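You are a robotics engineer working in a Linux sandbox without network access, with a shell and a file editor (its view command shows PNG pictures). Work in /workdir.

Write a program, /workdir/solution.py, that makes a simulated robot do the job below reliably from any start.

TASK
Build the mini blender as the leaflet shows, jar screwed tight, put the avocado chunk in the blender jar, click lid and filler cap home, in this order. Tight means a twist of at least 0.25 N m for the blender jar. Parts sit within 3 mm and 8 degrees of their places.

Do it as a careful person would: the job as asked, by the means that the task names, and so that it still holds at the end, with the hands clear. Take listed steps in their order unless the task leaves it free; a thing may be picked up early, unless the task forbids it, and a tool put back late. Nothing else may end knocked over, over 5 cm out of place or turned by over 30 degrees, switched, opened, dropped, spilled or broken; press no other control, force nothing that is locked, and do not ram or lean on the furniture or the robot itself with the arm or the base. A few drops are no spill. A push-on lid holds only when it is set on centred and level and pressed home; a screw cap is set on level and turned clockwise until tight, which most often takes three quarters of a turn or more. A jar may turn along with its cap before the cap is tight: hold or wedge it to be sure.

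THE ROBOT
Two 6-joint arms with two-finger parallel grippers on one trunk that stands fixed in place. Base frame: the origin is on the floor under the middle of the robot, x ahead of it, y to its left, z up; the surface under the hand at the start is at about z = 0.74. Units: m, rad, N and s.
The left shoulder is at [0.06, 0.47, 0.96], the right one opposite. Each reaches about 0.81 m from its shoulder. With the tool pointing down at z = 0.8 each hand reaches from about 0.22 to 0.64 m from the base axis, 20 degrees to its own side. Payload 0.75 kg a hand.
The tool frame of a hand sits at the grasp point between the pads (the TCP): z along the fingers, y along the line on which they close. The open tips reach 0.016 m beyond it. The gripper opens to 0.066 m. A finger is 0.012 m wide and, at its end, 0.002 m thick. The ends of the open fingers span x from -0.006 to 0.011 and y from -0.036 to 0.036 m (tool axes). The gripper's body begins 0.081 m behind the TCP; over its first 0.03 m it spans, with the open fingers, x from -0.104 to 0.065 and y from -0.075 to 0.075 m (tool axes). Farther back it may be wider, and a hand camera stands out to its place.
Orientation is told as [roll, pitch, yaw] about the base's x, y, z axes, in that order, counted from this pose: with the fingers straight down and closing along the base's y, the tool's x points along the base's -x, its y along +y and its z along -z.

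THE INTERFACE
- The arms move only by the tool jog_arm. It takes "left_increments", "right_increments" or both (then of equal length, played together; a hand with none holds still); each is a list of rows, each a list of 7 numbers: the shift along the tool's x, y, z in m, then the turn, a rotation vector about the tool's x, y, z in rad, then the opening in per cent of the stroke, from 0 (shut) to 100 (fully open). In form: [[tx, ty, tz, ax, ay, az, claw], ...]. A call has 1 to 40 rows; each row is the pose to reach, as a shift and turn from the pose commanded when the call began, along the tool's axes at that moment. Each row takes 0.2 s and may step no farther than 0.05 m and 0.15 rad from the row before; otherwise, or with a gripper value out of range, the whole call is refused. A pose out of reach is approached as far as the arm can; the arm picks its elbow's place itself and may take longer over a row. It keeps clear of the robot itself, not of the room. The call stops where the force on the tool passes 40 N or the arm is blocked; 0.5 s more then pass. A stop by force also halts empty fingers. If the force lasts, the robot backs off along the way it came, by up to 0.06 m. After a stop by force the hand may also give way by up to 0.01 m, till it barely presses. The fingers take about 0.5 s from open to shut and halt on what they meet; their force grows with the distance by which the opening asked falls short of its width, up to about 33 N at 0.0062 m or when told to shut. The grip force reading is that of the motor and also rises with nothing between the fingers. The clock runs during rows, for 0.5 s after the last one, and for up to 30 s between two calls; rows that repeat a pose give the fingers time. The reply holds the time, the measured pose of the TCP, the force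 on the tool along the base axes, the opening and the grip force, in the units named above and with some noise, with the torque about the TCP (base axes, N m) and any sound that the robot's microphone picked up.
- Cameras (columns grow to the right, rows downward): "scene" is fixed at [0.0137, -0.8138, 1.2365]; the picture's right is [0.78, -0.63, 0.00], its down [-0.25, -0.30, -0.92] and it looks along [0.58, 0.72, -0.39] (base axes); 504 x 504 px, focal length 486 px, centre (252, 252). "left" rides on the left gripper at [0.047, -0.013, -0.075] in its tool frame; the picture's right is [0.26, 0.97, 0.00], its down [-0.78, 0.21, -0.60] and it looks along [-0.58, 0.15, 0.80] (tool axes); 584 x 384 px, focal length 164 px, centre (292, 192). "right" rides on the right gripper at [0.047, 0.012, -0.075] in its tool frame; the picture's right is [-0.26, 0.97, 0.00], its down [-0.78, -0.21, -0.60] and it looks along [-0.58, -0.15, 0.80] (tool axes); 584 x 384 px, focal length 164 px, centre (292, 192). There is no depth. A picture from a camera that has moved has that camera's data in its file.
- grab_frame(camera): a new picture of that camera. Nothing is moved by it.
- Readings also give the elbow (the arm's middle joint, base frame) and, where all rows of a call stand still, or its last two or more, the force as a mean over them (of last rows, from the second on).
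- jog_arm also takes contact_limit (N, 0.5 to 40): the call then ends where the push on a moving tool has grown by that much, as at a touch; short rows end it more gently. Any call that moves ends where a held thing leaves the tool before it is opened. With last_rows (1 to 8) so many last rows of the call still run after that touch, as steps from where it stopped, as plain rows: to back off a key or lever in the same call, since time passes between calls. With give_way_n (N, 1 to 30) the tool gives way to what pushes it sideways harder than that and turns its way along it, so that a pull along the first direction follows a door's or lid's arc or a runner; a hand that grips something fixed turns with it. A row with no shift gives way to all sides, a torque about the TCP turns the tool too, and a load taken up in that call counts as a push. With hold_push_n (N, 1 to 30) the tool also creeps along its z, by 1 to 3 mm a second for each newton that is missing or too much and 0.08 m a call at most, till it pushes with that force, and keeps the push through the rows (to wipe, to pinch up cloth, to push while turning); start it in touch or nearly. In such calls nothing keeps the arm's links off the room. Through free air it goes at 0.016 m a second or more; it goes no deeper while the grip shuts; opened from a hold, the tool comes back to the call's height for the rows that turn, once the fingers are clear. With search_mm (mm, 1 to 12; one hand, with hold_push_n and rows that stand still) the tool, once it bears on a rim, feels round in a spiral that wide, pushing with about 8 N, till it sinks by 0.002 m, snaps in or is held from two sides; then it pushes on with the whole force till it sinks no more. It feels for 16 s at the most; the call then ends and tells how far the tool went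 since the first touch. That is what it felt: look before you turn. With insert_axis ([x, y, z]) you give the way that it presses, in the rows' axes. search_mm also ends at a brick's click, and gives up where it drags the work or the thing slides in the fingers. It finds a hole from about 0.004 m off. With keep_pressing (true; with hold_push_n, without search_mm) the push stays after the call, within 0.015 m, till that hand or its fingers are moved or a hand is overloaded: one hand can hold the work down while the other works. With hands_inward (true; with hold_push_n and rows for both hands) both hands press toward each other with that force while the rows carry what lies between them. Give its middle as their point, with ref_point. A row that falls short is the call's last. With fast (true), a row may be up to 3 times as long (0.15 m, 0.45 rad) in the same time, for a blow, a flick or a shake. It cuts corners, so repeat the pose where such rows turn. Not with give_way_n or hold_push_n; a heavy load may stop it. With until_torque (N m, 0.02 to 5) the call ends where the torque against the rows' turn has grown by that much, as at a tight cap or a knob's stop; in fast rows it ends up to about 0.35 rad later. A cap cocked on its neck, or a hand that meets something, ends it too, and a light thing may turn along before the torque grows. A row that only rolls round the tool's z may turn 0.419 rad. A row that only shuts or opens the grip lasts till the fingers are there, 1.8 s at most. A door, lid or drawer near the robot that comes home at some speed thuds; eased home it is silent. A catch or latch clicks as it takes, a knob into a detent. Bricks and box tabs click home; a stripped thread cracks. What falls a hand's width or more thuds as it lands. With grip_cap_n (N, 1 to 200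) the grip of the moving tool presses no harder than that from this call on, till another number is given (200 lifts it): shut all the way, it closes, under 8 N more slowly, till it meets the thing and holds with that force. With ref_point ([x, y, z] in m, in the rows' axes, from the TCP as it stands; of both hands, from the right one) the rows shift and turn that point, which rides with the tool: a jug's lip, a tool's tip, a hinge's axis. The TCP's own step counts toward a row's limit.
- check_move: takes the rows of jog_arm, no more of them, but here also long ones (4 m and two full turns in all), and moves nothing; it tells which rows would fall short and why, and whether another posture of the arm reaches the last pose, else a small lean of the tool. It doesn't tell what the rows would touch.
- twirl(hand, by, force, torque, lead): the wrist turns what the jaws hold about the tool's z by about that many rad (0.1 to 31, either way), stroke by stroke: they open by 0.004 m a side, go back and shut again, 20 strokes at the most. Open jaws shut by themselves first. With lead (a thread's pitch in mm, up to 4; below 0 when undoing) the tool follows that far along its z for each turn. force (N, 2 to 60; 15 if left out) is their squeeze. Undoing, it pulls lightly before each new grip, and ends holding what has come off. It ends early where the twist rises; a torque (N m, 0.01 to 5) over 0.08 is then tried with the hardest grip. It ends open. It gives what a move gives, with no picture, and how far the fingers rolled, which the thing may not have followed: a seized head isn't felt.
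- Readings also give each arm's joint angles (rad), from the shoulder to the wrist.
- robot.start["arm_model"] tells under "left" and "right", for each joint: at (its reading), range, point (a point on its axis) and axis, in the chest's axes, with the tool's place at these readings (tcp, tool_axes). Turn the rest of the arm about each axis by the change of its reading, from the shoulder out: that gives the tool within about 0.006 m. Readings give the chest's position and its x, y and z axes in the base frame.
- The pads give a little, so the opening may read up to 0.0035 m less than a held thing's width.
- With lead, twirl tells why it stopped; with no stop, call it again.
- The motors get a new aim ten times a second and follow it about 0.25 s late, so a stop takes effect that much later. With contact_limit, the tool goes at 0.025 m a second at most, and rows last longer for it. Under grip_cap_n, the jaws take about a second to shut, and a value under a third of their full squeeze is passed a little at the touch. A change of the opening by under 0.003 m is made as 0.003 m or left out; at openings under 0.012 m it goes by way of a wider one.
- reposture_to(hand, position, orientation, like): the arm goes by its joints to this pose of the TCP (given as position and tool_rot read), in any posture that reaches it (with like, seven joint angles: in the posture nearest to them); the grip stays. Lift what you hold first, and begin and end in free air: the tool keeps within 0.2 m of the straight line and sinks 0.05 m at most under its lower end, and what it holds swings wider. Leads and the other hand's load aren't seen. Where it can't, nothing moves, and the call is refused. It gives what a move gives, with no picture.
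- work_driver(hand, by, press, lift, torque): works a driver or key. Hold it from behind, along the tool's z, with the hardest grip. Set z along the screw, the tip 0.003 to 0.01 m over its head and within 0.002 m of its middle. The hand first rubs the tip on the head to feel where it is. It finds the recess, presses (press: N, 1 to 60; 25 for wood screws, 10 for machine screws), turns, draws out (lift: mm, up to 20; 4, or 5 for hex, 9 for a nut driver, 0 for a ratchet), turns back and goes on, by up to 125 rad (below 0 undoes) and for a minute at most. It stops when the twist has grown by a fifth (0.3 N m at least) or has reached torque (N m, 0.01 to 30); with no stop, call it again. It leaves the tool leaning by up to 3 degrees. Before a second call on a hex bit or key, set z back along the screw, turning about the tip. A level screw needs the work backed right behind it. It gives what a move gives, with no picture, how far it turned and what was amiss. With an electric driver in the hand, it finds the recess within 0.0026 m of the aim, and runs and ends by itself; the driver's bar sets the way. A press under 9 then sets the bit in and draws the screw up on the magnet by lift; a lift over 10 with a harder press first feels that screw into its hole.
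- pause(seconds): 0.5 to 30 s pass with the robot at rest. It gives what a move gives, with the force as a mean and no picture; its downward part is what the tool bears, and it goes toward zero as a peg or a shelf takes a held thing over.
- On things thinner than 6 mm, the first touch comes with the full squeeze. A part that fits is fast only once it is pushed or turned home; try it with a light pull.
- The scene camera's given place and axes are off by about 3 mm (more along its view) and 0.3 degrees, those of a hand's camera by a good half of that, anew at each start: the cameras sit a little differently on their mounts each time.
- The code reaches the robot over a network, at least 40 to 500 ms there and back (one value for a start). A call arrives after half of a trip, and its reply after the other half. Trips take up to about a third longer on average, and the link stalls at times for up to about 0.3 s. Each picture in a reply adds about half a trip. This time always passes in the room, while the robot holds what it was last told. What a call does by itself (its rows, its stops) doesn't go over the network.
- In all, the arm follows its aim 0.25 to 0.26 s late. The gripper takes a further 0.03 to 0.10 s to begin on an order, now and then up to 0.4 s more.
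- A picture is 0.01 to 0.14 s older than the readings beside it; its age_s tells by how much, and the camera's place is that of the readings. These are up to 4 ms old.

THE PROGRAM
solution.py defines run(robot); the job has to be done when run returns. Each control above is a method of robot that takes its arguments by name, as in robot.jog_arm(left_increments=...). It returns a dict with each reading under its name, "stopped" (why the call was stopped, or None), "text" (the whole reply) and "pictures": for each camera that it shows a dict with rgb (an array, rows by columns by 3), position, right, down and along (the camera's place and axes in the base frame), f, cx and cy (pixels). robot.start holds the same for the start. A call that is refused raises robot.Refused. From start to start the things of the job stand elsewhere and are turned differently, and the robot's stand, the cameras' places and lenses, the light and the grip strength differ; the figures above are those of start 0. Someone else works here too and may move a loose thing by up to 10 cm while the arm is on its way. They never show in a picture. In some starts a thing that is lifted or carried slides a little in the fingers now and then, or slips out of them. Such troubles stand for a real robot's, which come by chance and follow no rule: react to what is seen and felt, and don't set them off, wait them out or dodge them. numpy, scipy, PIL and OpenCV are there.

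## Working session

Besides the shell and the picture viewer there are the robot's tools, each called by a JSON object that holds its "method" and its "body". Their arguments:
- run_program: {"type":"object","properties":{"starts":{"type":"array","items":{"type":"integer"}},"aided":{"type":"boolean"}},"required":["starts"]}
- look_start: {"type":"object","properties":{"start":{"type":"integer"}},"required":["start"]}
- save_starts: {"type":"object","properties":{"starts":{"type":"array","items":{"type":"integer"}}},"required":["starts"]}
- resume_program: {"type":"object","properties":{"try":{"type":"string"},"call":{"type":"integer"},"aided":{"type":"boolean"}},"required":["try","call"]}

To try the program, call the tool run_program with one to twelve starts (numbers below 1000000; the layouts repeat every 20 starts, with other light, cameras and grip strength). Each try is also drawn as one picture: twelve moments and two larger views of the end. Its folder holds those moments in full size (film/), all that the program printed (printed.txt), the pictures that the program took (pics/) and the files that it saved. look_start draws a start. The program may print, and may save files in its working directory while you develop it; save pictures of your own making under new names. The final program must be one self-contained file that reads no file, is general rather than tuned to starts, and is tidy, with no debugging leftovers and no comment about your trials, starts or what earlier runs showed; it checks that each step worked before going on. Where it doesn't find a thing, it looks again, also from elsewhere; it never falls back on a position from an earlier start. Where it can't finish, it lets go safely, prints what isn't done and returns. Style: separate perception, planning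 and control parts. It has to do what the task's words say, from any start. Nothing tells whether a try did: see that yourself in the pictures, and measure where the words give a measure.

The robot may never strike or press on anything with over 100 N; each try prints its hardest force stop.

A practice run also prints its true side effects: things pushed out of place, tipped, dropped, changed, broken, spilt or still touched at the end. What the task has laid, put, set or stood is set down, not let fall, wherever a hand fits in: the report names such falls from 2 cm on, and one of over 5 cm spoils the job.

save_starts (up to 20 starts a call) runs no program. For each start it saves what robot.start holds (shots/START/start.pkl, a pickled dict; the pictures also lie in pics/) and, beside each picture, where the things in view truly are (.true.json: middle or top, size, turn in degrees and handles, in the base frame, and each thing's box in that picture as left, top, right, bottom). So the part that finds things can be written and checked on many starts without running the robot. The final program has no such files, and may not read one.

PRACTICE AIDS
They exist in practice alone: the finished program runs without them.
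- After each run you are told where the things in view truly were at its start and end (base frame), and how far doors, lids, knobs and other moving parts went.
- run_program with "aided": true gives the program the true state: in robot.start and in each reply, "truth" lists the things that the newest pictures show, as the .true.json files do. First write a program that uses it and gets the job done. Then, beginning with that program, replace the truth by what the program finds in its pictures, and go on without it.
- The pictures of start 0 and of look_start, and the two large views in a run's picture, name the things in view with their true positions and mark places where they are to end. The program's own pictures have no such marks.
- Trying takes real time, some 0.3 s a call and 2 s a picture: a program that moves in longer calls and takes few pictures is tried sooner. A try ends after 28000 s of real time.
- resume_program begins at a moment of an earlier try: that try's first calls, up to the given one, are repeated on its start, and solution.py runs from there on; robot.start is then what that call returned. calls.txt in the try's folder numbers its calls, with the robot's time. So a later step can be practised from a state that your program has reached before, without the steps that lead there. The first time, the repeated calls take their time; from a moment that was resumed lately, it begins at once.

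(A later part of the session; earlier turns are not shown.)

```bash
cd /workdir && cat src/f_plan.py; cat dev/x_log.py; cat dev/r.py; cat dev/n.sh; cat dev/build.py
```

```text
# ======================================================================================
# Planning: grasps and room for the hand
# ======================================================================================

BEST_MERIT = 5.0
TILT_COST = 0.1 / DEG
RAIL_X = 0.165  # a low hand has to keep ahead of the robot's own frame
NEAREST_BASE_X = RAIL_X + 0.203
CLUTTER = 0.06  # how high the hand's body stays over whatever lies behind the trays
STEEPEST_LEAN = 52 * DEG  # of a hand that works near the table


def hand_pose(point, heading, tilt, behind=0.0):
    """The pose that has the point between the fingertips, or that far behind them."""
    axes = tool_axes(heading, tilt)
    return frame(point - axes @ (TIP - behind * UP), axes)


def box_points(*spans):
    """A grid of points through a box, given its spans (mm)."""
    steps = [np.linspace(low, high, int((high - low) / 22) + 2) for low, high in spans]
    return np.reshape(np.meshgrid(*steps), (3, -1)).T * MM


# The fingers' rail, the camera, the bracket behind the hand and the wrist, in the tool's axes.
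HAND_BODY = np.vstack([box_points((-28, 28), (-75, 75), (-100, -81)), box_points((30, 66), (-25, 25), (-88, -68)),
                       box_points((-118, -40), (-28, 28), (-140, -98)), box_points((-30, 30), (-32, 32), (-210, -125))])


def finger_points(width, closed=None):
    """Points spread over the fingers, and over their tips' way to a closed width, in the tool's axes."""
    shares = np.linspace(0, 1, 12)[:, None] ** 1.5
    edges = [((7.7, 2, 16), (25, 36, -50)), ((-1.8, 2, 16), (-26, 22, -52)), ((3, 2, 16), (0, 29, -51))]
    finger = np.vstack([np.add(start, shares * np.subtract(end, start)) for start, end in edges]) * MM
    finger = np.vstack([finger, box_points((-22, 22), (22, 42), (-66, -60))])
    swept = [finger[finger[:, 2] > 0] + (0, passed / 2, 0) for passed in np.linspace(closed or width, width, 4)[:-1]]
    finger = np.vstack([finger + (0, width / 2, 0), *swept])
    return np.vstack([finger, finger * (1, -1, 1)])


def hand_points(width):
    return np.vstack([finger_points(width), HAND_BODY])


def bearing(arm, point):
    """The heading from the arm's shoulder to a point."""
    return np.arctan2(point[1] - arm.chain.shoulder[1], point[0] - arm.chain.shoulder[0])


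def distance(arm, point):
    return np.linalg.norm(point[:2] - arm.chain.shoulder[:2])


def headroom(model, pose, hand):
    """How far a thing at that pose reaches above the fingertips of a hand."""
    return carry(pose, model.corners)[:, 2].max() - carry(hand, TIP)[2] + TIP_HALF_WIDTH * abs(hand[2, 0])


def merits(arm, poses, widths, bench, but, hover=45 * MM):
    """How well poses suit the arm: room for the hand, reach to spare, and a wrist near the middle of its roll."""
    spare = LONGEST_STRETCH - np.array([max(arm.chain.stretch(pose), arm.chain.stretch(raised(pose, hover)))
                                        for pose in poses])
    roll = np.abs([wrap(yaw_of(pose @ frame(axes=FINGERS_DOWN)) - bearing(arm, pose[:3, 3])) for pose in poses])
    fingers, body = (np.array([carry(pose, points) for pose in poses]) for points in (finger_points(*widths), HAND_BODY))
    gap = bench.room(fingers, but).min(1)
    headway = body[..., 2] - np.maximum(bench.tops(body, 15 * MM, but), TRAY_Z + CLUTTER * bench.beyond(body))
    fit = (spare > 4 * MM) & (roll < 155 * DEG) & (gap > 0) & (headway.min(1) > 6 * MM) & (body[..., 0].min(1) > RAIL_X)
    return np.where(fit, 4 * np.minimum(gap / (8 * MM), 1) + np.minimum(spare / (15 * MM), 1) - 0.3 * roll, -np.inf)


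def outstretched(arm, point, roll=0.0, tilt=0.0):
    """The pose at the point, rolled about the fingers, that leans outward no more than the reach demands."""
    for lean in np.arange(tilt, 60 * DEG, 5 * DEG):
        pose = frame(point, tool_axes(bearing(arm, point), lean) @ turn((0, 0, -roll)))
        if arm.chain.stretch(pose) < LONGEST_STRETCH - 8 * MM and arm.chain.posture(pose) is not None:
            return pose
    return None


def mouth_tilt(arm, mouth):
    """The least tilt at which the fingertips reach a point a little above the jar's mouth."""
    for tilt in np.arange(0, 50) * DEG:
        pose = hand_pose(mouth, bearing(arm, mouth), tilt, -20 * MM)
        if arm.chain.stretch(pose) < LONGEST_STRETCH - 3 * MM:
            return tilt
    return np.inf


class Part:
    """How a thing is taken and fitted (mm).

    It sits at `seat` in the base's frame, on its `host`. Of its `entry`, the first height above the seat is where it
    may first touch, and below the second it has gone in. The fingers come with the `opening` and hold it `tip` above
    its foot, where it is as wide as `width`. A push fit has a `pad`, the opening and height at which the fingertips
    bear on its top. A keyed part fits only at its own turn.
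    """

    squeeze = 200
    closing = 0.0
    reach = 4 * MM  # how far the fingertips pass the point that they hold
    run_in = 0.0  # how far the fingers come in along the thing's axis, once they are down
    slack = 1.8 * MM  # by how much the opening may exceed the width when nothing else is caught

    def __init__(self, model, host, seat, entry, opening, tip, width, pad=None, keyed=False):
        self.model, self.host, self.seat = model, host, np.array(seat) * MM
        self.entry, self.entered = np.array(entry) * MM
        self.opening, self.tip, self.width = opening * MM, tip * MM, width * MM
        self.pad = pad and np.array(pad) * MM
        self.keyed = keyed
        self.spins = np.arange(0, 2 * np.pi - 0.01, model.period if keyed else 15 * DEG)

    @property
    def load(self):
        return self.width - 8 * MM, self.width + 5 * MM

    @property
    def release(self):
        return min(self.width + 10 * MM, STROKE)

    @property
    def pinch(self):
        """The middle of what the pads hold, in the tool's axes."""
        return TIP - min((self.model.height - self.tip) / 2, 11 * MM) * UP

    def grasps(self, heading, tilt):
        """Poses of the hand in the thing's frame."""
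        height = self.tip + self.reach * np.cos(tilt) + TIP_HALF_WIDTH * np.sin(tilt)
        return [hand_pose(height * UP, heading, tilt, self.reach)]

    def settled(self, grip):
        """The thing's pose in the tool's axes once the fingers have centred it."""
        grip = grip.copy()
        grip[1, 3] = 0
        return grip

    def seat_pose(self, bench):
        """Where it is to sit: upright, and in line with its host as that was last seen."""
        base = bench.loose[BASE]
        point = np.r_[carry(base, self.seat)[:2], base[2, 3] + self.seat[2]]
        if self.host is not BASE:
            top = carry(base @ bench.sitting.get(self.host, bench.fitted[self.host]), self.host.height * UP)
            point[:2] = top[:2]
        return upright(*point, yaw_of(base))


class RingPart(Part):
    """A soft ring, held from inside by fingers that spread."""

    closing = 33.5 * MM
    slack = 3 * MM

    @property
    def load(self):
        return self.width - 4 * MM, self.closing - 0.4 * MM

    @property
    def release(self):
        return self.opening


class JarPart(Part):
    """A jar too wide for the hand, pinched by its slanting wall."""

    SLANT = 4.7 * DEG
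    WALL = 34.8 * MM  # the radius of the wall's middle at the rim

    @property
    def load(self):
        return 0.4 * MM, 8 * MM

    @property
    def release(self):
        return 18 * MM

    def grasps(self, heading, tilt):
        depth = (self.model.height - self.tip) / 2
        along = np.array([np.cos(heading), np.sin(heading), 0])
        poses = []
        for side in (1, -1):
            outward = side * np.cross(UP, along)
            if outward[1] < np.cos(50 * DEG):
                point = (self.tip + depth) * UP + (self.WALL - depth * np.tan(self.SLANT)) * outward
                poses.append(frame(point, turn(-side * self.SLANT * along)) @ hand_pose(0, heading, tilt, depth))
        return poses

    def settled(self, grip):
        return grip


class ChunkPart(Part):
    """Soft food, held gently by its long sides."""

    squeeze = 4
    slack = 10 * MM

    @property
    def load(self):
        return 18 * MM, 40 * MM

    def grasps(self, heading, tilt):
        return super().grasps(heading, tilt) if abs(np.cos(heading)) < np.sin(16 * DEG) else []


class FallenPart(Part):
    """A round thing that has fallen over, pinched across its axis at its `waist` (mm above its foot).

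    Let go at a lean of up to `rocking` degrees, it rocks onto its foot; without that, this hold only moves it.
    """

    slack = 4 * MM

    def __init__(self, model, waist, opening, width, rocking=None):
        super().__init__(model, None, (0, 0, 0), (0, 0), opening, waist - 4, width)
        self.waist, self.rocking = waist * MM * UP, rocking and rocking * DEG

    def turns(self, pose):
        """The angles by which to turn it toward upright, each with the hand's tilts that allow it."""
        angles = lean_of(pose) - np.arange(self.rocking, 0, -12 * DEG) if self.rocking else []
        if lean_of(pose) > 160 * DEG:
            angles = np.array([70, 82]) * DEG
        return [(0.0, np.array([0, 10, -10, 20, -20]) * DEG),
                *[(angle, np.arange(angle - STEEPEST_LEAN, STEEPEST_LEAN, 5 * DEG)) for angle in angles]]

    def headings(self, pose):
        """The directions in which its top may be swung up."""
        if lean_of(pose) < 160 * DEG:
            return [np.arctan2(pose[1, 2], pose[0, 2])]
        across = np.arange(0, 360, 20) * DEG
        return np.arctan2(pose[1, 1], pose[0, 1]) + across[(np.abs(np.cos(across)) > 0.5) | (self.model is not COLLAR)]

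    def pinches(self, pose):
        return [carry(pose, self.waist)]

    def rightings(self, pose):
        """Angles to turn it by, each with a pose of the hand to take it and the thing's pose once it is turned."""
        for heading, point, (angle, tilts) in product(self.headings(pose), self.pinches(pose), self.turns(pose)):
            turned = swung(point, angle * np.array([np.sin(heading), -np.cos(heading), 0])) @ pose
            for tilt, (flip, side) in product(tilts, ((0, -1), (np.pi, 1))):
                yield angle, hand_pose(point, heading + flip, side * tilt, self.reach), turned


class FallenJarPart(FallenPart):
    """A jar on its side, pinched by its wall through its mouth."""

    reach = 9 * MM
    run_in = 28 * MM
    load, release = JarPart.load, JarPart.release

    def turns(self, pose):
        return [(angle, tilts[tilts > lean_of(pose) - 50 * DEG]) for angle, tilts in super().turns(pose) if angle]

    def pinches(self, pose):
        across = (JarPart.WALL - MM) * unit(np.cross(UP, pose[:3, 2]))
        return [carry(pose, self.waist) - np.sign(across @ pose[:3, 1]) * across]

    settled = JarPart.settled


PARTS = [
    Part(COUPLING, BASE, (0, 0, 72), (11, 9), 46, 3.5, 27, pad=(18, 14)),
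    Part(KNOB, BASE, (KNOB_SHAFT, 0, 25.7), (9, 5), 46, 3, 28.6, pad=(12, 16.3), keyed=True),
    Part(COLLAR, BASE, (0, 0, 72), (12, 4), 66, 16, 58.1, keyed=True),
    Part(PLATE, COLLAR, (0, 0, 86.5), (21, 3), 32, 8.5, 13.4),
    RingPart(RING, COLLAR, (0, 0, 93), (14, 4), 24, 0.8, 30),
    Part(BEATER, PLATE, (0, 0, 105), (10, 9), 32, 5.5, 12.7, pad=(5, 16)),
]
JAR_PART = JarPart(JAR, COLLAR, (0, 0, 103), (5, 3.3), 24, 88, 2.9)
CHUNK_PART = ChunkPart(AVOCADO, JAR, (0, 0, 121), (87, 0), 52, 9, 28)
TOP_PARTS = [
    Part(LID, JAR, (0, 0, 201), (8, 4.5), 58, 11, 38.9, pad=(54, 9.2)),
    Part(CAP, LID, (0, 0, 217.5), (7.5, 4.5), 48, 10, 28.3, pad=(12, 20)),
]
FALLEN_PARTS = [
    FallenPart(COUPLING, 7, 46, 27, 42), FallenPart(KNOB, 8, 46, 28.6, 38), FallenPart(COLLAR, 21, 66, 58.1, 38),
    FallenPart(PLATE, 3.5, 64, 50, 62), FallenPart(BEATER, 10.5, 28, 12.7, 48), FallenPart(CAP, 13, 48, 28.3, 25),
    FallenPart(JAR, 18, 66, 56), FallenJarPart(JAR, 100, 30, 3.5, 3),
]
TIGHT_SEAT = 98 * MM  # how high the jar's foot is once it is screwed down


def grasp_options(arms, bench, part):
    """Ways to take a loose thing, best first: their worth, the arm and the hand's pose."""
    pose, options = bench.loose[part.model], []
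    if has_fallen(pose):
        raise Awkward("it has fallen over")
    for arm in arms:
        ahead = bearing(arm, pose[:3, 3]) - yaw_of(pose)
        tilts, hands = zip(*[(tilt, pose @ hand) for heading in ahead + np.arange(-150, 151, 10) * DEG
                             for tilt in np.arange(0, 46, 3) * DEG for hand in part.grasps(heading, tilt)])
        worths = merits(arm, hands, (part.opening, part.width), bench, [part.model]) - TILT_COST * np.array(tilts)
        options += [(worth, arm, hand) for worth, hand in zip(worths, hands) if worth > -np.inf]
    return sorted(options, key=lambda option: -option[0])


def plan_fitting(arms, bench, part):
    """The arm, the hand's pose to take the thing and its turn on the seat, such that both ends suit the arm."""
    seat = part.seat_pose(bench)
    but = [part.model, *bench.fitted] + [BASE] * (part.model is not KNOB)
    best, plan = -np.inf, None
    for worth, arm, hand in grasp_options(arms, bench, part):
        if worth + BEST_MERIT <= best:
            break
        ends = [seat @ upright(0, 0, 0, spin) @ inverse(bench.loose[part.model]) @ hand for spin in part.spins]
        totals = worth + merits(arm, ends, (part.release, part.width), bench, but, part.entry + 25 * MM)
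        k = totals.argmax()
        if totals[k] > best and all(arm.chain.posture(pose) is not None for pose in (hand, ends[k])):
            best, plan = totals[k], (arm, hand, part.spins[k])
    if plan is None:
        raise Awkward("no arm can both take it and fit it")
    return plan


def plan_filling(arms, bench, part, mouth):
    """The arm and the hand's pose to take the chunk, favouring the arm that dips more steeply into the jar."""
    costs = {arm: 2 * TILT_COST * mouth_tilt(arm, mouth) for arm in arms}
    options = sorted(grasp_options(arms, bench, part), key=lambda option: costs[option[1]] - option[0])
    for _, arm, hand in options:
        if costs[arm] < np.inf and arm.chain.posture(hand) is not None:
            return arm, hand
    raise Awkward("no arm can both take it and reach the jar")


def free_spots(bench, model):
    """The points on each tray that have the most room round them."""
    def room(spot):
        return min([bench.inset(spot)] + [np.linalg.norm(pose[:2, 3] - spot[:2]) - other.radius
                                          for other, pose in bench.things().items() if other is not model])

    grid = [(x, y, TRAY_Z - TABLE_Z) for x in np.arange(-0.09, 0.05, 0.02) for y in np.arange(-0.075, 0.08, 0.025)]
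    spots = [spot for tray in bench.trays for spot in sorted(carry(tray, grid), key=room)[-4:]]
    return [spot for spot in spots if room(spot) > model.radius + 15 * MM]


def setting_options(arms, bench, part):
    """Ways to take a thing, best first: their worth, the arm, the hand's pose, the kind of hold, and its turned pose."""
    model, pose, options = part.model, bench.loose[part.model], []
    if not has_fallen(pose):
        return [(*option, part, pose) for option in grasp_options(arms, bench, part)]
    for arm, kind in product(arms, (kind for kind in FALLEN_PARTS if kind.model is model)):
        ways = list(kind.rightings(pose))
        worths = merits(arm, [way[1] for way in ways], (kind.opening, kind.width), bench, [model]) if ways else []
        options += [(worth + (BEST_MERIT + 2 * angle) * (angle > 0), arm, hand, kind, turned)
                    for worth, (angle, hand, turned) in zip(worths, ways) if worth > -np.inf]
    return sorted(options, key=lambda option: -option[0])


def plan_setting(arms, bench, part):
    """The arm, the hand's pose and the kind of hold to take a thing, and a pose with room round it to set it down at.

    A thing that still lies on its side there had best point its top toward the robot.
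    """
    model, spots = part.model, free_spots(bench, part.model)
    best, plan = -np.inf, None
    for worth, arm, hand, kind, turned in setting_options(arms, bench, part) if spots else []:
        if worth + BEST_MERIT <= best + 1.5:
            break
        footed = model.footed(turned[:3, :3])
        places = [upright(*spot, yaw) @ footed for spot in spots for yaw in np.arange(0, 360, 20) * DEG]
        ends = [place @ inverse(bench.loose[model]) @ hand for place in places]
        totals = worth + merits(arm, ends, (kind.release, kind.width), bench, [model])
        if lean_of(turned) > 70 * DEG:
            totals -= 1 + np.array(places)[:, 0, 2]
        for k in np.argsort(-totals)[:12]:
            clear = bench.room(carry(places[k], model.corners[::3]), [model]).min() > 4 * MM
            if totals[k] > best and clear and all(arm.chain.posture(raised(pose, lift)) is not None
                                                  for pose in (hand, ends[k]) for lift in (0, 0.06)):
                best, plan = totals[k], (arm, hand, kind, places[k])
    if plan is None:
        raise Setback("no arm can take it")
    return plan


def strain(arms, point):
    """By how much a place for the base is too far for upright work: low for the left arm, high for the right."""
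    return max(distance(arms[0], point) - 0.57, distance(arms[1], point) - 0.545)


def work_place(arms, bench):
    """The place that the arms reach best among those to which the base slides freely, or None if it is there."""
    base = bench.loose[BASE]
    outline = BASE.corners[BASE.corners[:, 2] < 13 * MM][::2]

    def leeway(pose):
        points = carry(pose, outline)
        return min(-bench.inset(points).max(), bench.room(points, [BASE, *bench.fitted, *TRAYS]).min() - MM)

    nearest = max(bench.trays[0][0, 3] - TRAY_HALF[0] + 50 * MM, NEAREST_BASE_X)  # the table reaches as far as the tray
    places = [upright(x, base[1, 3] + y, base[2, 3]) for x in nearest + np.arange(0, 0.12, 0.01)
              for y in np.arange(-0.1, 0.1, 0.005)]
    needed = min(leeway(base) - MM, 10 * MM)
    for place in sorted(places, key=lambda place: strain(arms, place[:3, 3])):
        if strain(arms, place[:3, 3]) > strain(arms, base[:3, 3]) - 15 * MM:
            break
        step = twist_between(base, place)
        if all(leeway(nudged(base, share * step)) >= needed for share in np.linspace(0.1, 1, 10)):
            return place
    return None


def housing_grasp(base, tilt):
    """The hand's pose to hold the base by the housing of its knob."""
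    return base @ hand_pose(np.array([-80, 0, 8]) * MM, 0.0, tilt)


def plan_drag(arms, bench, place):
    """The arm and its tilt to draw the base to a place."""
    for tilt in np.arange(15, 60, 5) * DEG:
        poses = [raised(housing_grasp(base, tilt), lift) for base in (bench.loose[BASE], place) for lift in (0, 0.06)]
        arm = min(arms, key=lambda arm: max(arm.chain.stretch(pose) for pose in poses))
        if all(arm.chain.stretch(pose) < LONGEST_STRETCH - 8 * MM for pose in poses):
            return arm, tilt
    raise Setback("no arm reaches the base")


def passing_heights(bench, poses, points, margin):
    """How high the tool has to be at each of the poses for the points in its axes to pass over the things."""
    spots = np.array([carry(pose, points) for pose in poses])
    tops = np.maximum(bench.tops(spots, margin), bench.stray_top)
    return np.array(poses)[:, 2, 3] + (tops - spots[..., 2]).max(1) + 12 * MM
import pickle, time, traceback
np.set_printoptions(precision=1,suppress=True,linewidth=200)
NAMES={'drive coupling':COUPLING,'speed knob':KNOB,'jar collar':COLLAR,'spindle plate':PLATE,'sealing ring':RING,'blunt beater':BEATER,'jar lid':LID,'filler cap':CAP,'mini blender base':BASE,'blender jar':JAR,'avocado chunk':AVOCADO}
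TNAME={m:n for n,m in NAMES.items()}; MODELS={m.name:m for m in NAMES.values()}
LOG=dict(pics=[],calls=[],meas=[],cps=[]); TRUTH={}; TAG=['']; JOB=[None]; LINES=[]; SHIFT={}
_print=print
def note(*a): LINES.append('[%d] '%(JOB[0].robot.n if JOB[0] else 0)+' '.join(str(x) for x in a))
def print(*a): _print('[%d]'%(JOB[0].robot.n if JOB[0] else 0),*a); note('!!',*a)
def truth_of(rep): return {t['name']:t for t in rep.get('truth',[]) if 'centre' in t}
class Proxy:
    def __init__(s,robot,start=None,n=0): s._r=robot; s.start=start or robot.start; s.n=n; s.Refused=robot.Refused; TRUTH.update(truth_of(s.start)); TRUTH.update(truth_of(robot.start))
    def __getattr__(s,k):
        f=getattr(s._r,k)
        def g(**kw):
            s.n+=1; rep=f(**kw); new=truth_of(rep); j=JOB[0]
            for n,t in new.items():
                if n in NAMES and n in TRUTH and not(n=='mini blender base' and j.busy and j.busy.claw==0 and not j.hold) and not(j.hold and j.hold.part.model is NAMES[n]) and NAMES[n] not in j.bench.fitted and np.linalg.norm(np.subtract(t['centre'],TRUTH[n]['centre']))>0.004: note('MOVED',n,TRUTH[n]['centre'],'->',t['centre'],'yaw',TRUTH[n]['yaw'],t['yaw'],'tilt',t['tilt'])
            TRUTH.update(new)
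            LOG['calls'].append((s.n,TAG[0],k,kw,{a:b for a,b in rep.items() if a not in('pictures','truth')}))
            if rep.get('stopped'): note('stopped: %s'%str(rep['stopped'])[:150])
            for l in rep['text'].split('\n'):
                if 'heard' in l.lower(): note(l[:100])
            s.last=rep; return rep
        return g
def arm_state(a): return dict(chain=dict(a.chain.__dict__),mount=a.mount,trim=a.trim.copy(),aim=a.aim,claw=a.claw,clicks=a.clicks,reply={k:v for k,v in a.reply.items() if k not in('pictures','truth')})
def set_state(a,s):
    a.chain=copy.copy(a.chain); a.chain.__dict__.update(s['chain']); a.mount=s['mount']; a.trim=s['trim']; a.aim=s['aim']; a.claw=s['claw']; a.clicks=s['clicks']; a._read(s['reply'])
def bench_state(b): return dict(trays=b.trays,loose={m.name:p.copy() for m,p in b.loose.items()},fitted={m.name:p.copy() for m,p in b.fitted.items()})
def true_pose(m):
    n=TNAME[m]; b=JOB[0].bench
    if n not in TRUTH or not b.trays: return None
    t=TRUTH[n]; shift=SHIFT.setdefault(0,b.trays[0][:2,3]-TRUTH['blue drying tray']['centre'][:2]); z=t['centre'][2]-t['size'][2]/2; f=b.floor(np.array(t['centre']))
    return upright(*(shift+t['centre'][:2]),f if abs(z-f)<2*MM else z,(t['yaw']+90)*DEG)@frame((0.021*(m is BASE),-0.016*(m is JAR),0))
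def terr(m,P):
    T=true_pose(m)
    if T is None: return ''
    if TRUTH[TNAME[m]]['tilt']>40: return 'err %s tilt %.0f/%s'%(1000*(m.middle(P)-T[:3,3])[:2],lean_of(P)/DEG,TRUTH[TNAME[m]]['tilt'])
    return 'err %s'%(1000*(P[:3,3]-T[:3,3]))+(' %.0f'%(wrap(yaw_of(P)-yaw_of(T),m.period)/DEG) if m.period else '')+' tilt %.0f/%s'%(lean_of(P)/DEG,TRUTH[TNAME[m]]['tilt'])
def wrapf(owner,name,after):
    f=owner[name] if isinstance(owner,dict) else getattr(owner,name)
    def g(*a,**k):
        r=f(*a,**k); after(r,*a,**k); return r
    owner.__setitem__(name,g) if isinstance(owner,dict) else setattr(owner,name,g)
def _look(p,a):
    d=dict(a.robot.last['pictures'][a.side]); d['rgb']=np.asarray(d['rgb'],np.uint8); j=JOB[0]; p.index=len(LOG['pics'])
    LOG['pics'].append(dict(n=a.robot.n,tag=TAG[0],side=a.side,data=d,arm=arm_state(a),truth=dict(TRUTH),bench=bench_state(j.bench),hold=j.hold and (j.hold.part.model.name,j.hold.grip.copy())))
wrapf(Arm,'look',_look); G=globals(); QUIET=[0]
wrapf(G,'calibrate',lambda r,*a: note('cal %.2f'%r[1]))
def _m(r,m,pose,pics,*a,**k):
    if k.get('reaches'): note('see #%d'%pics[-1].index,m.name,'%.2f'%r[1],1000*twist_between(pose,r[0])[:3],terr(m,r[0]))
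wrapf(G,'measure',_m)
wrapf(G,'sift',lambda r,m,poses,pics: note('sift #%d'%(pics[-1].index if pics else -1),m.name,' '.join('L%.0f/%.2f'%(lean_of(p)/DEG,s) for p,s in r[:4]),terr(m,r[0][0]) if r else ''))
wrapf(G,'plan_setting',lambda r,arms,b,part: note('setting',r[0].side,type(r[2]).__name__,'t%.0f>%.0f L%.0f>%.0f'%(180-lean_of(r[1])/DEG,180-lean_of(r[3]@inverse(b.loose[part.model])@r[1])/DEG,lean_of(b.loose[part.model])/DEG,lean_of(r[3])/DEG),1000*r[3][:3,3]))
wrapf(G,'candidates',lambda r,b,m,pics,c,rad: note('cand #%d'%(pics[-1].index if pics else -1),m.name,' '.join('%.2f'%s for _,s in r[:3]),terr(m,r[0][0]) if r else ''))
_find=Job.find
def find(j,m): note('FIND',m.name); _find(j,m)
Job.find=find
def _h(r,h,*a,**k):
    if abs(h.slide[0])>1.1*MM or abs(h.slide[1])>1.1*DEG: note('slide #%d'%r.index,h.slide/(MM,DEG),'w%.1f'%(1000*r.width),terr(h.part.model,h.pose))
wrapf(Hold,'look',_h)
wrapf(G,'measure_pinched',lambda r,m,grip,pinch,p: note('pinched #%d %.2f'%(p.index,r[1]),twist_between(grip,r[0])/np.repeat((MM,DEG),3),terr(m,p.tool@r[0])))
wrapf(Job,'has_entered',lambda r,j: note('entered',r,1000*(j.hold.pose[:3,3]-j.hold.part.seat_pose(j.bench)[:3,3]),terr(j.hold.part.model,j.hold.pose)))
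wrapf(G,'measure_stack',lambda r,b,m,pics,*a,**k: note('stack #%d'%pics[-1].index,m.name,'%.2f %.2f'%r[2:],1000*twist_between(b.loose[BASE],r[0])[:3],'on',1000*r[1][:3,3],terr(m,r[0]@r[1])))
wrapf(G,'greenness',lambda r,*a: note('green %.2f'%r))
wrapf(G,'work_place',lambda r,arms,b: r is None or note('place',1000*r[:3,3],'from',1000*b.loose[BASE][:3,3]))
def _p(r,arms,b,part,*a):
    note('plan',r[0].side,'tilt %.0f roll %.0f'%((np.pi-lean_of(r[1]))/DEG,wrap(yaw_of(r[1]@frame(axes=FINGERS_DOWN))-bearing(r[0],r[1][:3,3]))/DEG),'room %.0f'%(1000*b.room(carry(r[1],finger_points(part.opening,part.width)),[part.model]).min()),np.array(r[2:])/DEG)
wrapf(G,'plan_fitting',_p); wrapf(G,'plan_filling',_p)
wrapf(Arm,'glide',lambda r,a,T,h,p=TIP: note('glide',1000*(carry(a.pose,p)-carry(T,p)),'F%.0f w%.1f'%(a.force[2],1000*a.width)))
wrapf(Arm,'press',lambda r,a,f: f==5 or note('press %d z %.1f F%.0f'%(f,1000*(carry(a.pose,TIP)[2]-TABLE_Z),a.force[2])))
wrapf(Arm,'haul',lambda r,a,T: note('haul err',1000*twist_between(T,a.pose)[:3]))
_tw=Arm.twist.fget; TW=[]
Arm.twist=property(lambda a:(TW.append(round(float(_tw(a)),2)),TW[-1])[1])
wrapf(Job,'tighten',lambda r,j: note('twists',len(TW),TW[-8:],'max early',max(TW[:-6] or [0])))
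_attempt=Job.attempt
def attempt(j,name,step):
    TAG[0]=name.split()[-1] if name[0]=='F' else name.split()[0]; note('=====',name,'t=%.0f'%max(a.reply['time_s'] for a in j.arms))
    LOG['cps'].append(dict(name=name,n=j.robot.n,arms=[arm_state(a) for a in j.arms],bench=bench_state(j.bench),busy=j.busy and j.busy.side,truth=dict(TRUTH)))
    return _attempt(j,name,step)
Job.attempt=attempt
RESUME=None; HOOKS=[]
def run(robot):
    if RESUME:
        L=pickle.load(open('/workdir/runs/%s/log.pkl'%RESUME[0],'rb')); c=[c for c in L['cps'] if c['n']==RESUME[1]][0]; TRUTH.update(c['truth'])
        j=JOB[0]=Job(Proxy(robot,L['start'],c['n'])); TRUTH.update(c['truth'])
        for a,s in zip(j.arms,c['arms']): set_state(a,s)
        b=j.bench; b.trays=c['bench']['trays']; b.loose={MODELS[k]:p for k,p in c['bench']['loose'].items()}; b.fitted={MODELS[k]:p for k,p in c['bench']['fitted'].items()}
        j.busy=next((a for a in j.arms if a.side==c['busy']),None); steps=j.steps(); k=([n for n,_ in steps]+[c['name']]).index(c['name'])%len(steps) or 1; j.steps=lambda: steps[k:k+(RESUME[2] if len(RESUME)>2 else 99)]
    else: j=JOB[0]=Job(Proxy(robot))
    t0=time.process_time()
    try: j.work()
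    except Exception: _print(traceback.format_exc()[-700:])
    finally:
        note('cpu %.0f'%(time.process_time()-t0)); LOG['start']=j.robot.start; pickle.dump(LOG,open('log.pkl','wb')); open('notes.txt','w').write('\n'.join(LINES)+'\n')
RESUME=('037_start12',358)
#!/bin/bash
# n.sh RUN FROM TO [grep -v pattern]
awk -v a=$2 -v b=$3 '{n=substr($1,2)+0} n>=a&&n<=b' runs/$1/notes.txt | grep -v "${4:-XXXX}" | sed 's/  */ /g; s/\[ /[/g' | cut -c1-135
import sys,glob
parts=sorted(glob.glob('/workdir/src/[a-y]_*.py'))
txt=''.join(open(p).read() for p in parts)
open('/workdir/dev/lib.py','w').write(txt)
if len(sys.argv)>1:
    extra=''.join('\n\n'+open(p).read() for p in sys.argv[1:] if p!='final')
    open('/workdir/solution.py','w').write(txt+extra)
```

```bash
cd /workdir && cat src/c_vision.py
```

```text
# ======================================================================================
# Perception: pictures, outlines and fitting
# ======================================================================================

# Colour weights whose sum is higher on a thing of that tone than on what surrounds it.
TONES = {
    "dark": (-0.33, -0.34, -0.33), "light": (0.33, 0.34, 0.33), "red": (1.0, -0.6, -0.4),
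    "lime": (0.0, 1.0, -1.0), "yellow": (0.3, 0.7, -1.0), "blue": (-1.0, 0.2, 0.8),
    "pink": (0.7, -1.0, 0.3), "unblue": (1.0, -0.2, -0.8), "unlime": (0.0, -1.0, 1.0),
    "glass": (-3.0, 2.5, 0.0), "any": (0.0, 0.0, 0.0),
}

# Convex pieces that cover the finger on the tool's +y side when it is shut (mm, tool axes).
FINGER_HULLS = [
    [(7.7, 0, 16), (-1.8, 0, 16), (7.6, 2.1, 17), (-1.8, 2.1, 17), (18.5, 5, -35), (18.5, 24, -35), (-26, 7, -52),
     (-26, 22, -52)],
    [(18.5, 5, -35), (25, 6, -44), (25, 6, -56), (18.5, 26, -35), (25, 36, -44), (25, 40, -56), (-26, 7, -52),
     (-21, 8, -70), (15, 8, -72), (15, 44, -72)],
]


class View:
    """A picture and the pose of its camera."""

    def __init__(self, data):
        self.rgb = cv2.GaussianBlur(np.asarray(data["rgb"], np.float32), (0, 0), 0.5)
        self.focal = data["f"]
        self.centre = np.array([data["cx"], data["cy"]]) - 0.5
        self.told_pose = camera_pose(data)
        self.clear = np.ones(self.rgb.shape[:2], np.uint8)

    @property
    def pose(self):
        return self.told_pose

    def pixels(self, points):
        """Where points given in the camera's axes show."""
        return self.centre + self.focal * points[..., :2] / np.maximum(points[..., 2:], 4 * MM)

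    def project(self, points):
        return self.pixels(carry(inverse(self.pose), points))

    def rays(self, pixels):
        """The points at unit depth, in the camera's axes, that show at the pixels."""
        return np.c_[(pixels - self.centre) / self.focal, np.ones(len(pixels))]

    def sample(self, pixels, image=None):
        image = self.rgb if image is None else image
        grid = np.asarray(pixels, np.float32).reshape(len(pixels), -1, 2)
        values = cv2.remap(image, grid[..., 0], grid[..., 1], cv2.INTER_LINEAR, borderMode=cv2.BORDER_REPLICATE)
        return values.reshape(np.shape(pixels)[:-1] + image.shape[2:])

    def shows(self, pixels):
        rows, columns = self.clear.shape
        at = np.rint(pixels).astype(int)
        inside = (at[..., 0] > 1) & (at[..., 0] < columns - 2) & (at[..., 1] > 1) & (at[..., 1] < rows - 2)
        return inside & (self.clear[at[..., 1].clip(0, rows - 1), at[..., 0].clip(0, columns - 1)] > 0)

    def hull(self, points):
        """The hull, in pixels, of points given in the camera's axes."""
        return cv2.convexHull(np.rint(self.pixels(points).clip(-3000, 3000)).astype(np.int32))

    def hide(self, points, margin=2):
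        """Leaves out the hull of points given in the camera's axes."""
        hull = self.hull(points)
        cv2.fillConvexPoly(self.clear, hull, 0)
        cv2.polylines(self.clear, [hull], True, 0, 2 * margin)

    def plan(self, points):
        """The colours at a grid of points, and where the picture shows them."""
        local = carry(inverse(self.pose), points)
        pixels = self.pixels(local)
        return self.sample(pixels), self.shows(pixels) & (local[..., 2] > 0.5 * np.abs(local[..., 0]))


class Picture(View):
    """A picture of a hand camera with the joint readings and the opening that belong to it."""

    def __init__(self, data, arm):
        super().__init__(data)
        self.arm = arm
        self.joints = arm.told.blend(arm.joints, self.told_pose @ inverse(arm.told_mount))
        self.width = arm.width
        self.hide_hand()

    @property
    def tool(self):
        return self.arm.chain.pose(self.joints)

    @property
    def pose(self):
        return self.tool @ self.arm.mount

    def hide_hand(self):
        self.clear[:] = 1
        for side in (1, -1):
            for hull in FINGER_HULLS:
                points = (np.array(hull) * MM + (0, self.width / 2, 0)) * (1, side, 1)
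                self.hide(carry(inverse(self.arm.mount), points))
        self.clear[int(0.9 * len(self.clear)):] = 0


def camera_pose(data):
    axes = Rotation.from_matrix(np.c_[data["right"], data["down"], data["along"]]).as_matrix()
    return frame(data["position"], axes)


class Solid:
    """A profile swept round a rectangle, or round a point (all in mm).

    The profile lists (offset, height, tone) up the outside and down the inside; a tone belongs to the face
    that begins at its corner, and faces without one give no edges. Creases lists the corners whose edge
    counts even where both of its faces show.
    """

    CELL = 0.25 * MM
    MARGIN = 12 * MM

    def __init__(self, profile, half=(0, 0), at=(0, 0, 0), yaw=0.0, creases=(), spacing=1.2, opaque=True):
        self.profile = np.array([corner[:2] for corner in profile], float) * MM
        self.tones = [corner[2] for corner in profile]
        self.half = np.array(half, float) * MM
        self.pose = upright(*(np.array(at, float) * MM), yaw)
        self.creases = creases
        self.spacing = spacing * MM
        self.opaque = opaque
        along = unit(np.roll(self.profile, -1, 0) - self.profile)
        self.along = along
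        self.normals = np.c_[along[:, 1], -along[:, 0]]
        self.convex = np.sum(np.roll(self.normals, 1, 0) * along, 1) < 0
        self.core, self.outward = self._path()
        self.low = self.profile[:, 1].min() - self.MARGIN
        cells = np.rint((self.profile - (0, self.low)) / self.CELL).astype(np.int32)
        inside = cv2.fillPoly(np.zeros(cells.max(0)[::-1] + int(self.MARGIN / self.CELL), np.uint8), [cells], 1)
        self.depths = self.CELL * (cv2.distanceTransform(1 - inside, cv2.DIST_L2, 5)
                                   - cv2.distanceTransform(inside, cv2.DIST_L2, 5))

    def _path(self):
        steps = int(np.clip(np.pi / 2 * self.profile[:, 0].max() / self.spacing, 4, 30))
        corners = self.half * np.array([(1, 1), (-1, 1), (-1, -1), (1, -1)])
        core, angles = [], []
        for k, corner in enumerate(corners):
            core += [corner] * steps
            angles += list((k + (np.arange(steps) + 0.5) / steps) * np.pi / 2)
            side = corners[(k + 1) % 4] - corner
            count = int(np.linalg.norm(side) / self.spacing)
            core += [corner + side * (i + 0.5) / count for i in range(count)]
            angles += [(k + 1) * np.pi / 2] * count
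        return np.array(core), np.c_[np.cos(angles), np.sin(angles)]

    def all_round(self, tone):
        """The solid with that tone on the faces that have none."""
        solid = copy.copy(self)
        solid.tones = [own or tone for own in self.tones]
        return solid

    def _ring(self, corner):
        offset, height = self.profile[corner % len(self.profile)]
        return np.c_[self.core + offset * self.outward, np.full(len(self.core), height)]

    def _direction(self, vector):
        return np.c_[vector[0] * self.outward, np.full(len(self.core), vector[1])]

    def corners(self):
        return carry(self.pose, np.vstack([self._ring(i)[::3] for i in range(len(self.profile))]))

    def distance(self, points):
        """How far outside the solid the points are, up to the margin."""
        local = carry(inverse(self.pose), points)
        offset = np.linalg.norm(np.maximum(np.abs(local[..., :2]) - self.half, 0), axis=-1)
        rows = np.rint((local[..., 2] - self.low) / self.CELL).astype(int).clip(0, self.depths.shape[0] - 1)
        columns = np.rint(offset / self.CELL).astype(int).clip(0, self.depths.shape[1] - 1)
        return self.depths[rows, columns]

    def edges(self, eye):
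        """Rows of point, step to the next point, direction out of the toned face, and tone weights."""
        eye = carry(inverse(self.pose), eye)
        rings = [self._ring(i) for i in range(len(self.profile) + 1)]
        faces = [self._direction(normal) for normal in self.normals]
        facing = [np.sum(face * (eye - ring), 1) for face, ring in zip(faces, rings)]
        rows = [np.zeros((0, 12))]

        def add(points, steps, out, weights):
            rows.append(np.c_[points, steps, out, np.tile(weights, (len(points), 1))])

        for i, tone in enumerate(self.tones):
            ring, before = rings[i], self.tones[i - 1]
            steps = (np.roll(ring, -1, 0) - np.roll(ring, 1, 0)) / 2
            front, front_before = facing[i] > 0, facing[i - 1] > 0
            if self.convex[i] and self.profile[i, 0] > 0:
                for chosen, shown in ((front & ~front_before, tone), (front_before & ~front, before)):
                    if shown:
                        add(ring[chosen], steps[chosen], (faces[i] + faces[i - 1])[chosen], TONES[shown])
            if i in self.creases:
                chosen = front & front_before
                weights = np.subtract(TONES[before or "any"], TONES[tone or "any"])
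                add(ring[chosen], steps[chosen], self._direction(self.along[i])[chosen], weights)
            if tone and self.normals[i, 0] > 0.1:
                for k in np.nonzero(front != np.roll(front, 1))[0]:
                    share = facing[i][k] / (facing[i][k] - facing[i][k - 1])
                    low, high = (r[k] + share * (r[k - 1] - r[k]) for r in (ring, rings[i + 1]))
                    count = max(1, int(np.linalg.norm(high - low) / self.spacing))
                    points = low + np.outer((np.arange(count) + 0.5) / count, high - low)
                    add(points, np.tile((high - low) / count, (count, 1)), np.tile(faces[i][k], (count, 1)),
                        TONES[tone])
        rows = np.vstack(rows)
        axes = self.pose[:3, :3].T
        return np.c_[carry(self.pose, rows[:, :3]), rows[:, 3:6] @ axes, rows[:, 6:9] @ axes, rows[:, 9:]]


class Stroke:
    """A straight edge (mm) with a toned face on the side away from `out`."""

    opaque = False

    def __init__(self, start, end, out, tone, count=30):
        start, end = np.array(start, float) * MM, np.array(end, float) * MM
        points = start + np.outer((np.arange(count) + 0.5) / count, end - start)
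        self.rows = np.c_[points, np.tile(np.r_[(end - start) / count, out, TONES[tone]], (count, 1))]

    def corners(self):
        return self.rows[:, :3]

    def edges(self, eye):
        return self.rows


class Hoop(Stroke):
    """A level circle (mm) with a toned face inside it, or outside it."""

    def __init__(self, radius, height, tone, inside=True, count=80):
        angles = np.arange(count) * 2 * np.pi / count
        out = np.c_[np.cos(angles), np.sin(angles), np.zeros(count)]
        self.rows = np.c_[(radius * out + height * UP) * MM, np.cross(UP, out) * radius * MM * angles[1],
                          out if inside else -out, np.tile(TONES[tone], (count, 1))]


class Tube:
    """A straight round bar (mm)."""

    opaque = True

    def __init__(self, start, end, radius, tone):
        self.start, self.end, self.radius, self.tone = np.array(start) * MM, np.array(end) * MM, radius * MM, tone
        self.length = np.linalg.norm(self.end - self.start)
        self.along = (self.end - self.start) / self.length

    def corners(self):
        spikes = 1.3 * self.radius * np.vstack([np.eye(3), -np.eye(3)])
        return np.vstack([self.start + spikes, self.end + spikes])

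    def distance(self, points):
        nearest = self.start + np.clip((points - self.start) @ self.along, 0, self.length)[..., None] * self.along
        return np.linalg.norm(points - nearest, axis=-1) - self.radius

    def edges(self, eye):
        steps = np.arange(2 * MM, self.length - MM, 1.5 * MM)
        out = unit(np.cross(self.along, eye - self.start))
        return np.array([np.r_[self.start + step * self.along + side * self.radius * out, 1.5 * MM * self.along,
                               side * out, TONES[self.tone]] for step in steps for side in (1, -1)])


class Screen:
    """A solid at a pose, in the way of something else."""

    def __init__(self, solid, pose):
        self.solid, self.back, self.opaque = solid, inverse(pose), solid.opaque

    def distance(self, points):
        return self.solid.distance(carry(self.back, points))


def visible_edges(shape, eye, screens=()):
    """The edges of a list of solids that neither they nor the screens hide from the eye."""
    rows = np.vstack([solid.edges(eye) for solid in shape])
    depths = np.r_[np.arange(1, 20, 1.0), np.arange(20, 90, 2.5)] * MM
    rays = rows[:, None, :3] + unit(eye - rows[:, :3])[:, None] * depths[:, None]
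    hidden = np.zeros(len(rows), bool)
    for solid in [*shape, *screens]:
        if solid.opaque:
            hidden |= solid.distance(rays).min(1) < -0.6 * MM
    return rows[~hidden]


def edge_strength(colours, weights, gap):
    """The step of each row of colours in its tone, as a share of the brightness there."""
    steps = colours[:, :-gap] - colours[:, gap:]
    toned = np.einsum("ijk,ik->ij", steps, weights)
    plain = np.linalg.norm(steps, axis=2) / np.sqrt(3)
    return np.where(np.abs(weights).sum(1, keepdims=True) > 0, toned, plain)


class Sighting:
    """A shape in a picture; `place` maps the unknowns of a fit to the shape's pose in the camera's axes."""

    def __init__(self, picture, shape, place, screens=(), masked=True, jitter=(0.25 * MM, 0.06 * DEG)):
        self.picture, self.shape, self.place = picture, shape, place
        self.screens, self.masked = screens, masked
        self.firmness = np.diag(np.repeat(jitter, 3) ** -2.0)

    def outline(self, pose):
        """Points, pixels, outward normals, tone weights and shares of the edges that should show."""
        picture = self.picture
        rows = visible_edges(self.shape, inverse(pose)[:3, 3], self.screens)
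        points = carry(pose, rows[:, :3])
        pixels = picture.pixels(points)
        steps = picture.pixels(points + rows[:, 3:6] @ pose[:3, :3].T) - pixels
        normals = unit(steps[:, ::-1] * (1, -1))
        out = picture.pixels(points + MM * rows[:, 6:9] @ pose[:3, :3].T) - pixels
        normals *= np.sign(np.sum(normals * out, 1))[:, None]
        keep = (points[:, 2] > 15 * MM) & (np.linalg.norm(points, axis=1) < 0.5)
        if self.masked:
            keep &= picture.shows(pixels)
        shares = np.minimum(np.linalg.norm(steps, axis=1) / 2.5, 1)
        return rows[keep, :3], pixels[keep], normals[keep], rows[keep, 9:], shares[keep]

    def match(self, pose, reach):
        """Looks for each edge across its expected place."""
        self.points, pixels, self.normals, weights, self.shares = self.outline(pose)
        self.found, self.trust = pixels, np.zeros(len(pixels))
        if not len(pixels):
            return
        stride = 0.5 if reach < 9 else 1.0
        gap = 3
        count = int(np.ceil(reach / stride)) + 2
        across = (np.arange(2 * count + gap + 1) - count - gap / 2) * stride
        lines = pixels[:, None] + self.normals[:, None] * across[:, None]
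        colours = self.picture.sample(lines)
        strength = edge_strength(colours, weights, gap)
        offsets = across[:-gap] + gap * stride / 2
        peak = np.zeros(strength.shape, bool)
        peak[:, 1:-1] = (strength[:, 1:-1] >= strength[:, :-2]) & (strength[:, 1:-1] > strength[:, 2:])
        if self.masked:
            shown = self.picture.shows(lines)
            peak &= shown[:, :-gap] & shown[:, gap:]
        merit = np.where(peak, strength, 0) * np.exp(-0.5 * (offsets / reach) ** 2)
        best = merit.argmax(1).clip(1, len(offsets) - 2)
        index = np.arange(len(best))
        before, top, after = (strength[index, best + k] for k in (-1, 0, 1))
        fraction = (0.5 * (after - before) / np.maximum(2 * top - before - after, 1e-6)).clip(-1, 1)
        self.found = pixels + self.normals * (offsets[best] + fraction * stride)[:, None]
        contrast = top / (6 + 0.08 * colours[index, best + 1].mean(1))
        self.trust = np.where(merit[index, best] > 0, np.clip(contrast - 0.25, 0, 1), 0)

    def misses(self, pose):
        return np.sum((self.picture.pixels(carry(pose, self.points)) - self.found) * self.normals, 1)

    def evidence(self, pose, slack=1.5):
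        """How much of the outline lies near edges, less a part of all that should show."""
        self.match(pose, slack + 1)
        return np.sum(self.shares * (np.minimum(2 * self.trust, 1) / (1 + (self.misses(pose) / slack) ** 4) - 0.35))

    def equations(self, pose, spread):
        """Normal equations for a twist of the shape, softened by the jitter of the picture's pose."""
        points = carry(pose, self.points)
        scale = self.picture.focal / points[:, 2:]
        slope = scale * np.c_[self.normals, -np.sum(self.normals * points[:, :2], 1) / points[:, 2]]
        slope = np.c_[slope, np.cross(points - pose[:3, 3], slope)]
        misses = self.misses(pose)
        weights = self.shares * self.trust / (1 + (misses / spread) ** 2) ** 2 / max(spread, 0.6) ** 2
        matrix, vector = slope.T @ (slope * weights[:, None]), slope.T @ (weights * misses)
        soften = self.firmness @ np.linalg.inv(matrix + self.firmness)
        return soften @ matrix, soften @ vector


class Fit:
    """Adjusts unknowns, each expected within its spread of zero, until the outlines lie on the pictures' edges."""

    def __init__(self, sightings, spreads, reaches=(6, 4, 2.5, 1.5)):
        spreads = np.array(spreads, float)
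        scaled = np.zeros(len(spreads))
        for reach in reaches:
            slopes = []
            for sighting in sightings:
                pose = sighting.place(scaled * spreads)
                sighting.match(pose, reach)
                slopes.append(np.array([twist_between(pose, sighting.place((scaled + step) * spreads))
                                        for step in 1e-3 * np.eye(len(spreads))]).T / 1e-3)
            for spread in (reach, 0.7 * reach, 0.5 * reach, 0.5 * reach):
                matrix, vector = np.eye(len(spreads)), scaled.copy()
                for sighting, slope in zip(sightings, slopes):
                    own_matrix, own_vector = sighting.equations(sighting.place(scaled * spreads), spread)
                    matrix += slope.T @ own_matrix @ slope
                    vector += slope.T @ own_vector
                scaled -= np.linalg.solve(matrix, vector)
        self.sightings = sightings
        self.values = scaled * spreads
        self.doubts = np.sqrt(np.diag(np.linalg.inv(matrix))) * spreads

    def support(self, sightings=None):
        """The share of the outlines that lies on edges; short outlines count for less."""
        expected = matched = 0.0
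        for sighting in sightings or self.sightings:
            close = np.abs(sighting.misses(sighting.place(self.values))) < 1
            expected += sighting.shares.sum()
            matched += np.sum(sighting.shares * np.minimum(2 * sighting.trust, 1) * close)
        return matched / max(expected, 20.0)


def gradients(colours, floor):
    """The slopes of the colours along the columns and the rows, as shares of what counts as a faint edge."""
    scale = 8 * (0.8 + 0.012 * floor)[..., None]
    return [cv2.Sobel(colours, -1, *order) / scale for order in ((1, 0), (0, 1))]


def line_field(across, along):
    """The doubled direction of the edges, whichever side is brighter; its length nears 1 on clear ones."""
    field = np.dstack([(across ** 2 - along ** 2).mean(2), 2 * (across * along).mean(2)])
    return field / (1 + (across ** 2 + along ** 2).mean(2, keepdims=True))


class Imprint:
    """The edges that a held shape shows in a picture, as points in the tool's axes."""

    def __init__(self, picture, shape, grip):
        pose = inverse(picture.arm.mount) @ grip
        mask = np.zeros_like(picture.clear)
        for solid in shape:
            cv2.fillConvexPoly(mask, picture.hull(carry(pose, solid.corners())), 1)
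        field = self._field(picture) * cv2.dilate(mask, np.ones((5, 5), np.uint8))[..., None]
        at = np.argwhere(np.linalg.norm(field, axis=2) > 0.3)
        at = at[::len(at) // 1500 + 1]
        outline = carry(pose, visible_edges(shape, inverse(pose)[:3, 3])[:, :3])
        depths = outline[cKDTree(picture.pixels(outline)).query(at[:, ::-1])[1], 2:]
        self.points = carry(picture.arm.mount, picture.rays(at[:, ::-1]) * depths)
        self.field = field[at[:, 0], at[:, 1]]

    @staticmethod
    def _field(picture):
        colours = cv2.GaussianBlur(picture.rgb, (0, 0), 0.6)
        return line_field(*gradients(colours, cv2.GaussianBlur(colours.mean(2), (0, 0), 2))) * picture.clear[..., None]

    def likeness(self, picture, motions):
        """How well a later picture agrees with each of the motions in the tool's axes."""
        view = inverse(picture.arm.mount)
        pixels = np.array([picture.pixels(carry(view @ motion, self.points)) for motion in motions])
        return np.einsum("ijk,jk->i", picture.sample(pixels, self._field(picture)), self.field) / np.sum(self.field ** 2)


class Mark:
    """Edges at one height as seen from above: points, outward normals, weights, and the colour weights of a tone."""

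    def __init__(self, points, normals, weights, height, tone):
        self.points, self.normals, self.weights, self.height, self.tone = points, normals, weights, height, tuple(tone)

    def kernels(self, yaw, cell):
        axes = turn((0, 0, yaw))[:2, :2].T
        cells, normals = np.rint(self.points @ axes / cell).astype(int), self.normals @ axes
        if not any(self.tone):
            normals = np.c_[normals[:, 0] ** 2 - normals[:, 1] ** 2, 2 * normals[:, 0] * normals[:, 1]]
        middle = np.abs(cells).max()
        kernels = np.zeros((2 * middle + 1, 2 * middle + 1, 2), np.float32)
        np.add.at(kernels, (cells[:, 1] + middle, cells[:, 0] + middle), normals * self.weights[:, None])
        return kernels


def rim(radius, height, tone, half=(0, 0), at=(0, 0), yaw=0.0, weight=1.0):
    """The mark of a level face (mm): a rectangle with rounded corners, or a circle."""
    face = Solid([(0, 0, None), (radius, 0, None), (0, 1, None)], half, spacing=0.5)
    axes = turn((0, 0, yaw))[:2, :2].T
    points = (face.core + radius * MM * face.outward) @ axes + np.array(at) * MM
    lengths = np.linalg.norm(points - np.roll(points, 1, 0), axis=1)
    return Mark(points, face.outward @ axes, weight * lengths / lengths.sum(), height * MM, TONES[tone])


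def trace(shape, pose, layer):
    """The marks of a shape at a pose, one for each tone and each layer of that thickness."""
    rows = visible_edges(shape, carry(inverse(pose), UP))
    points, steps, out = carry(pose, rows[:, :3]), rows[:, 3:6] @ pose[:2, :3].T, rows[:, 6:9] @ pose[:2, :3].T
    normals = unit(steps[:, ::-1] * (1, -1))
    normals *= np.sign(np.sum(normals * out, 1))[:, None]
    keys = np.c_[layer * np.rint(points[:, 2] / layer), rows[:, 9:]]
    groups = [(np.all(keys == key, axis=1), key) for key in np.unique(keys, axis=0)]
    return [Mark(points[own, :2], normals[own], np.linalg.norm(steps[own], axis=1), key[0], key[1:])
            for own, key in groups]


def edge_field(views, points, tone):
    """The outward direction of the edges of a tone over a level grid, as agreed on by the views."""
    total, count = np.zeros(points.shape[:2] + (2,), np.float32), np.zeros(points.shape[:2], np.float32)
    for view in views:
        colours, shown = view.plan(points)
        shown = cv2.erode(shown.astype(np.uint8), np.ones((3, 3), np.uint8))
        colours = cv2.GaussianBlur(colours, (0, 0), 0.9)
        across, along = gradients(colours, colours.mean(2))
        if any(tone):
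            field = -np.dstack([across @ np.float32(tone), along @ np.float32(tone)])
            field /= np.sqrt(1 + np.sum(field ** 2, 2, keepdims=True))
        else:
            field = line_field(across, along)
        total += field * shown[..., None]
        count += shown
    return total / np.maximum(count, 1)[..., None]


def search(views, marks, centre, radius, floor, yaws=(0.0,), cell=MM, count=4):
    """The upright poses near the centre where the marks fit best, with their scores; floor gives the heights."""
    margin = max(np.linalg.norm(mark.points, axis=1).max() for mark in marks)
    steps = np.arange(-radius - margin, radius + margin, cell)
    grid = np.dstack(np.meshgrid(centre[0] + steps, centre[1] + steps))
    heights = floor(grid)
    fields = {key: edge_field(views, np.dstack([grid, heights + key[0]]), key[1])
              for key in {(mark.height, mark.tone) for mark in marks}}
    scores = np.zeros((len(yaws),) + heights.shape, np.float32)
    for score, yaw in zip(scores, yaws):
        for mark in marks:
            field, kernels = fields[mark.height, mark.tone], mark.kernels(yaw, cell)
            for k in (0, 1):
                score += cv2.filter2D(field[..., k], -1, kernels[..., k], borderType=cv2.BORDER_CONSTANT)
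    best = scores.max(0) / sum(mark.weights.sum() for mark in marks)
    best[np.linalg.norm(grid - centre[:2], axis=2) > radius] = -1
    found = []
    for _ in range(count):
        at = np.unravel_index(best.argmax(), best.shape)
        if best[at] > 0:
            found.append((best[at], upright(*grid[at], heights[at], yaws[scores[:, at[0], at[1]].argmax()])))
        best[np.linalg.norm(grid - grid[at], axis=2) < 0.8 * margin] = -1
    return found
```

```bash
cd /workdir && cat > dev/r.py <<'EOF'
RESUME=('037_start12',360,6)
EOF
python3 dev/build.py dev/x_log.py dev/r.py; grep "=====" runs/037_start12/notes.txt; tail -5 runs/037_start12/calls.txt | cut -c1-150; cp -r src backup/src_$(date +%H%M)
```

```text
[39] ===== Fit the drive coupling t=119
[39] ===== T collar t=119
[103] ===== T2 collar t=241
[168] ===== T plate t=360
[230] ===== T beater t=480
[288] ===== T cap t=596
[351] ===== T2 cap t=729
[360] ===== Clear the hands t=746
358 743.4 s grab_frame
359 744.5 s reposture_to
360 746.5 s jog_arm
361 748.0 s jog_arm
362 752.6 s jog_arm
```

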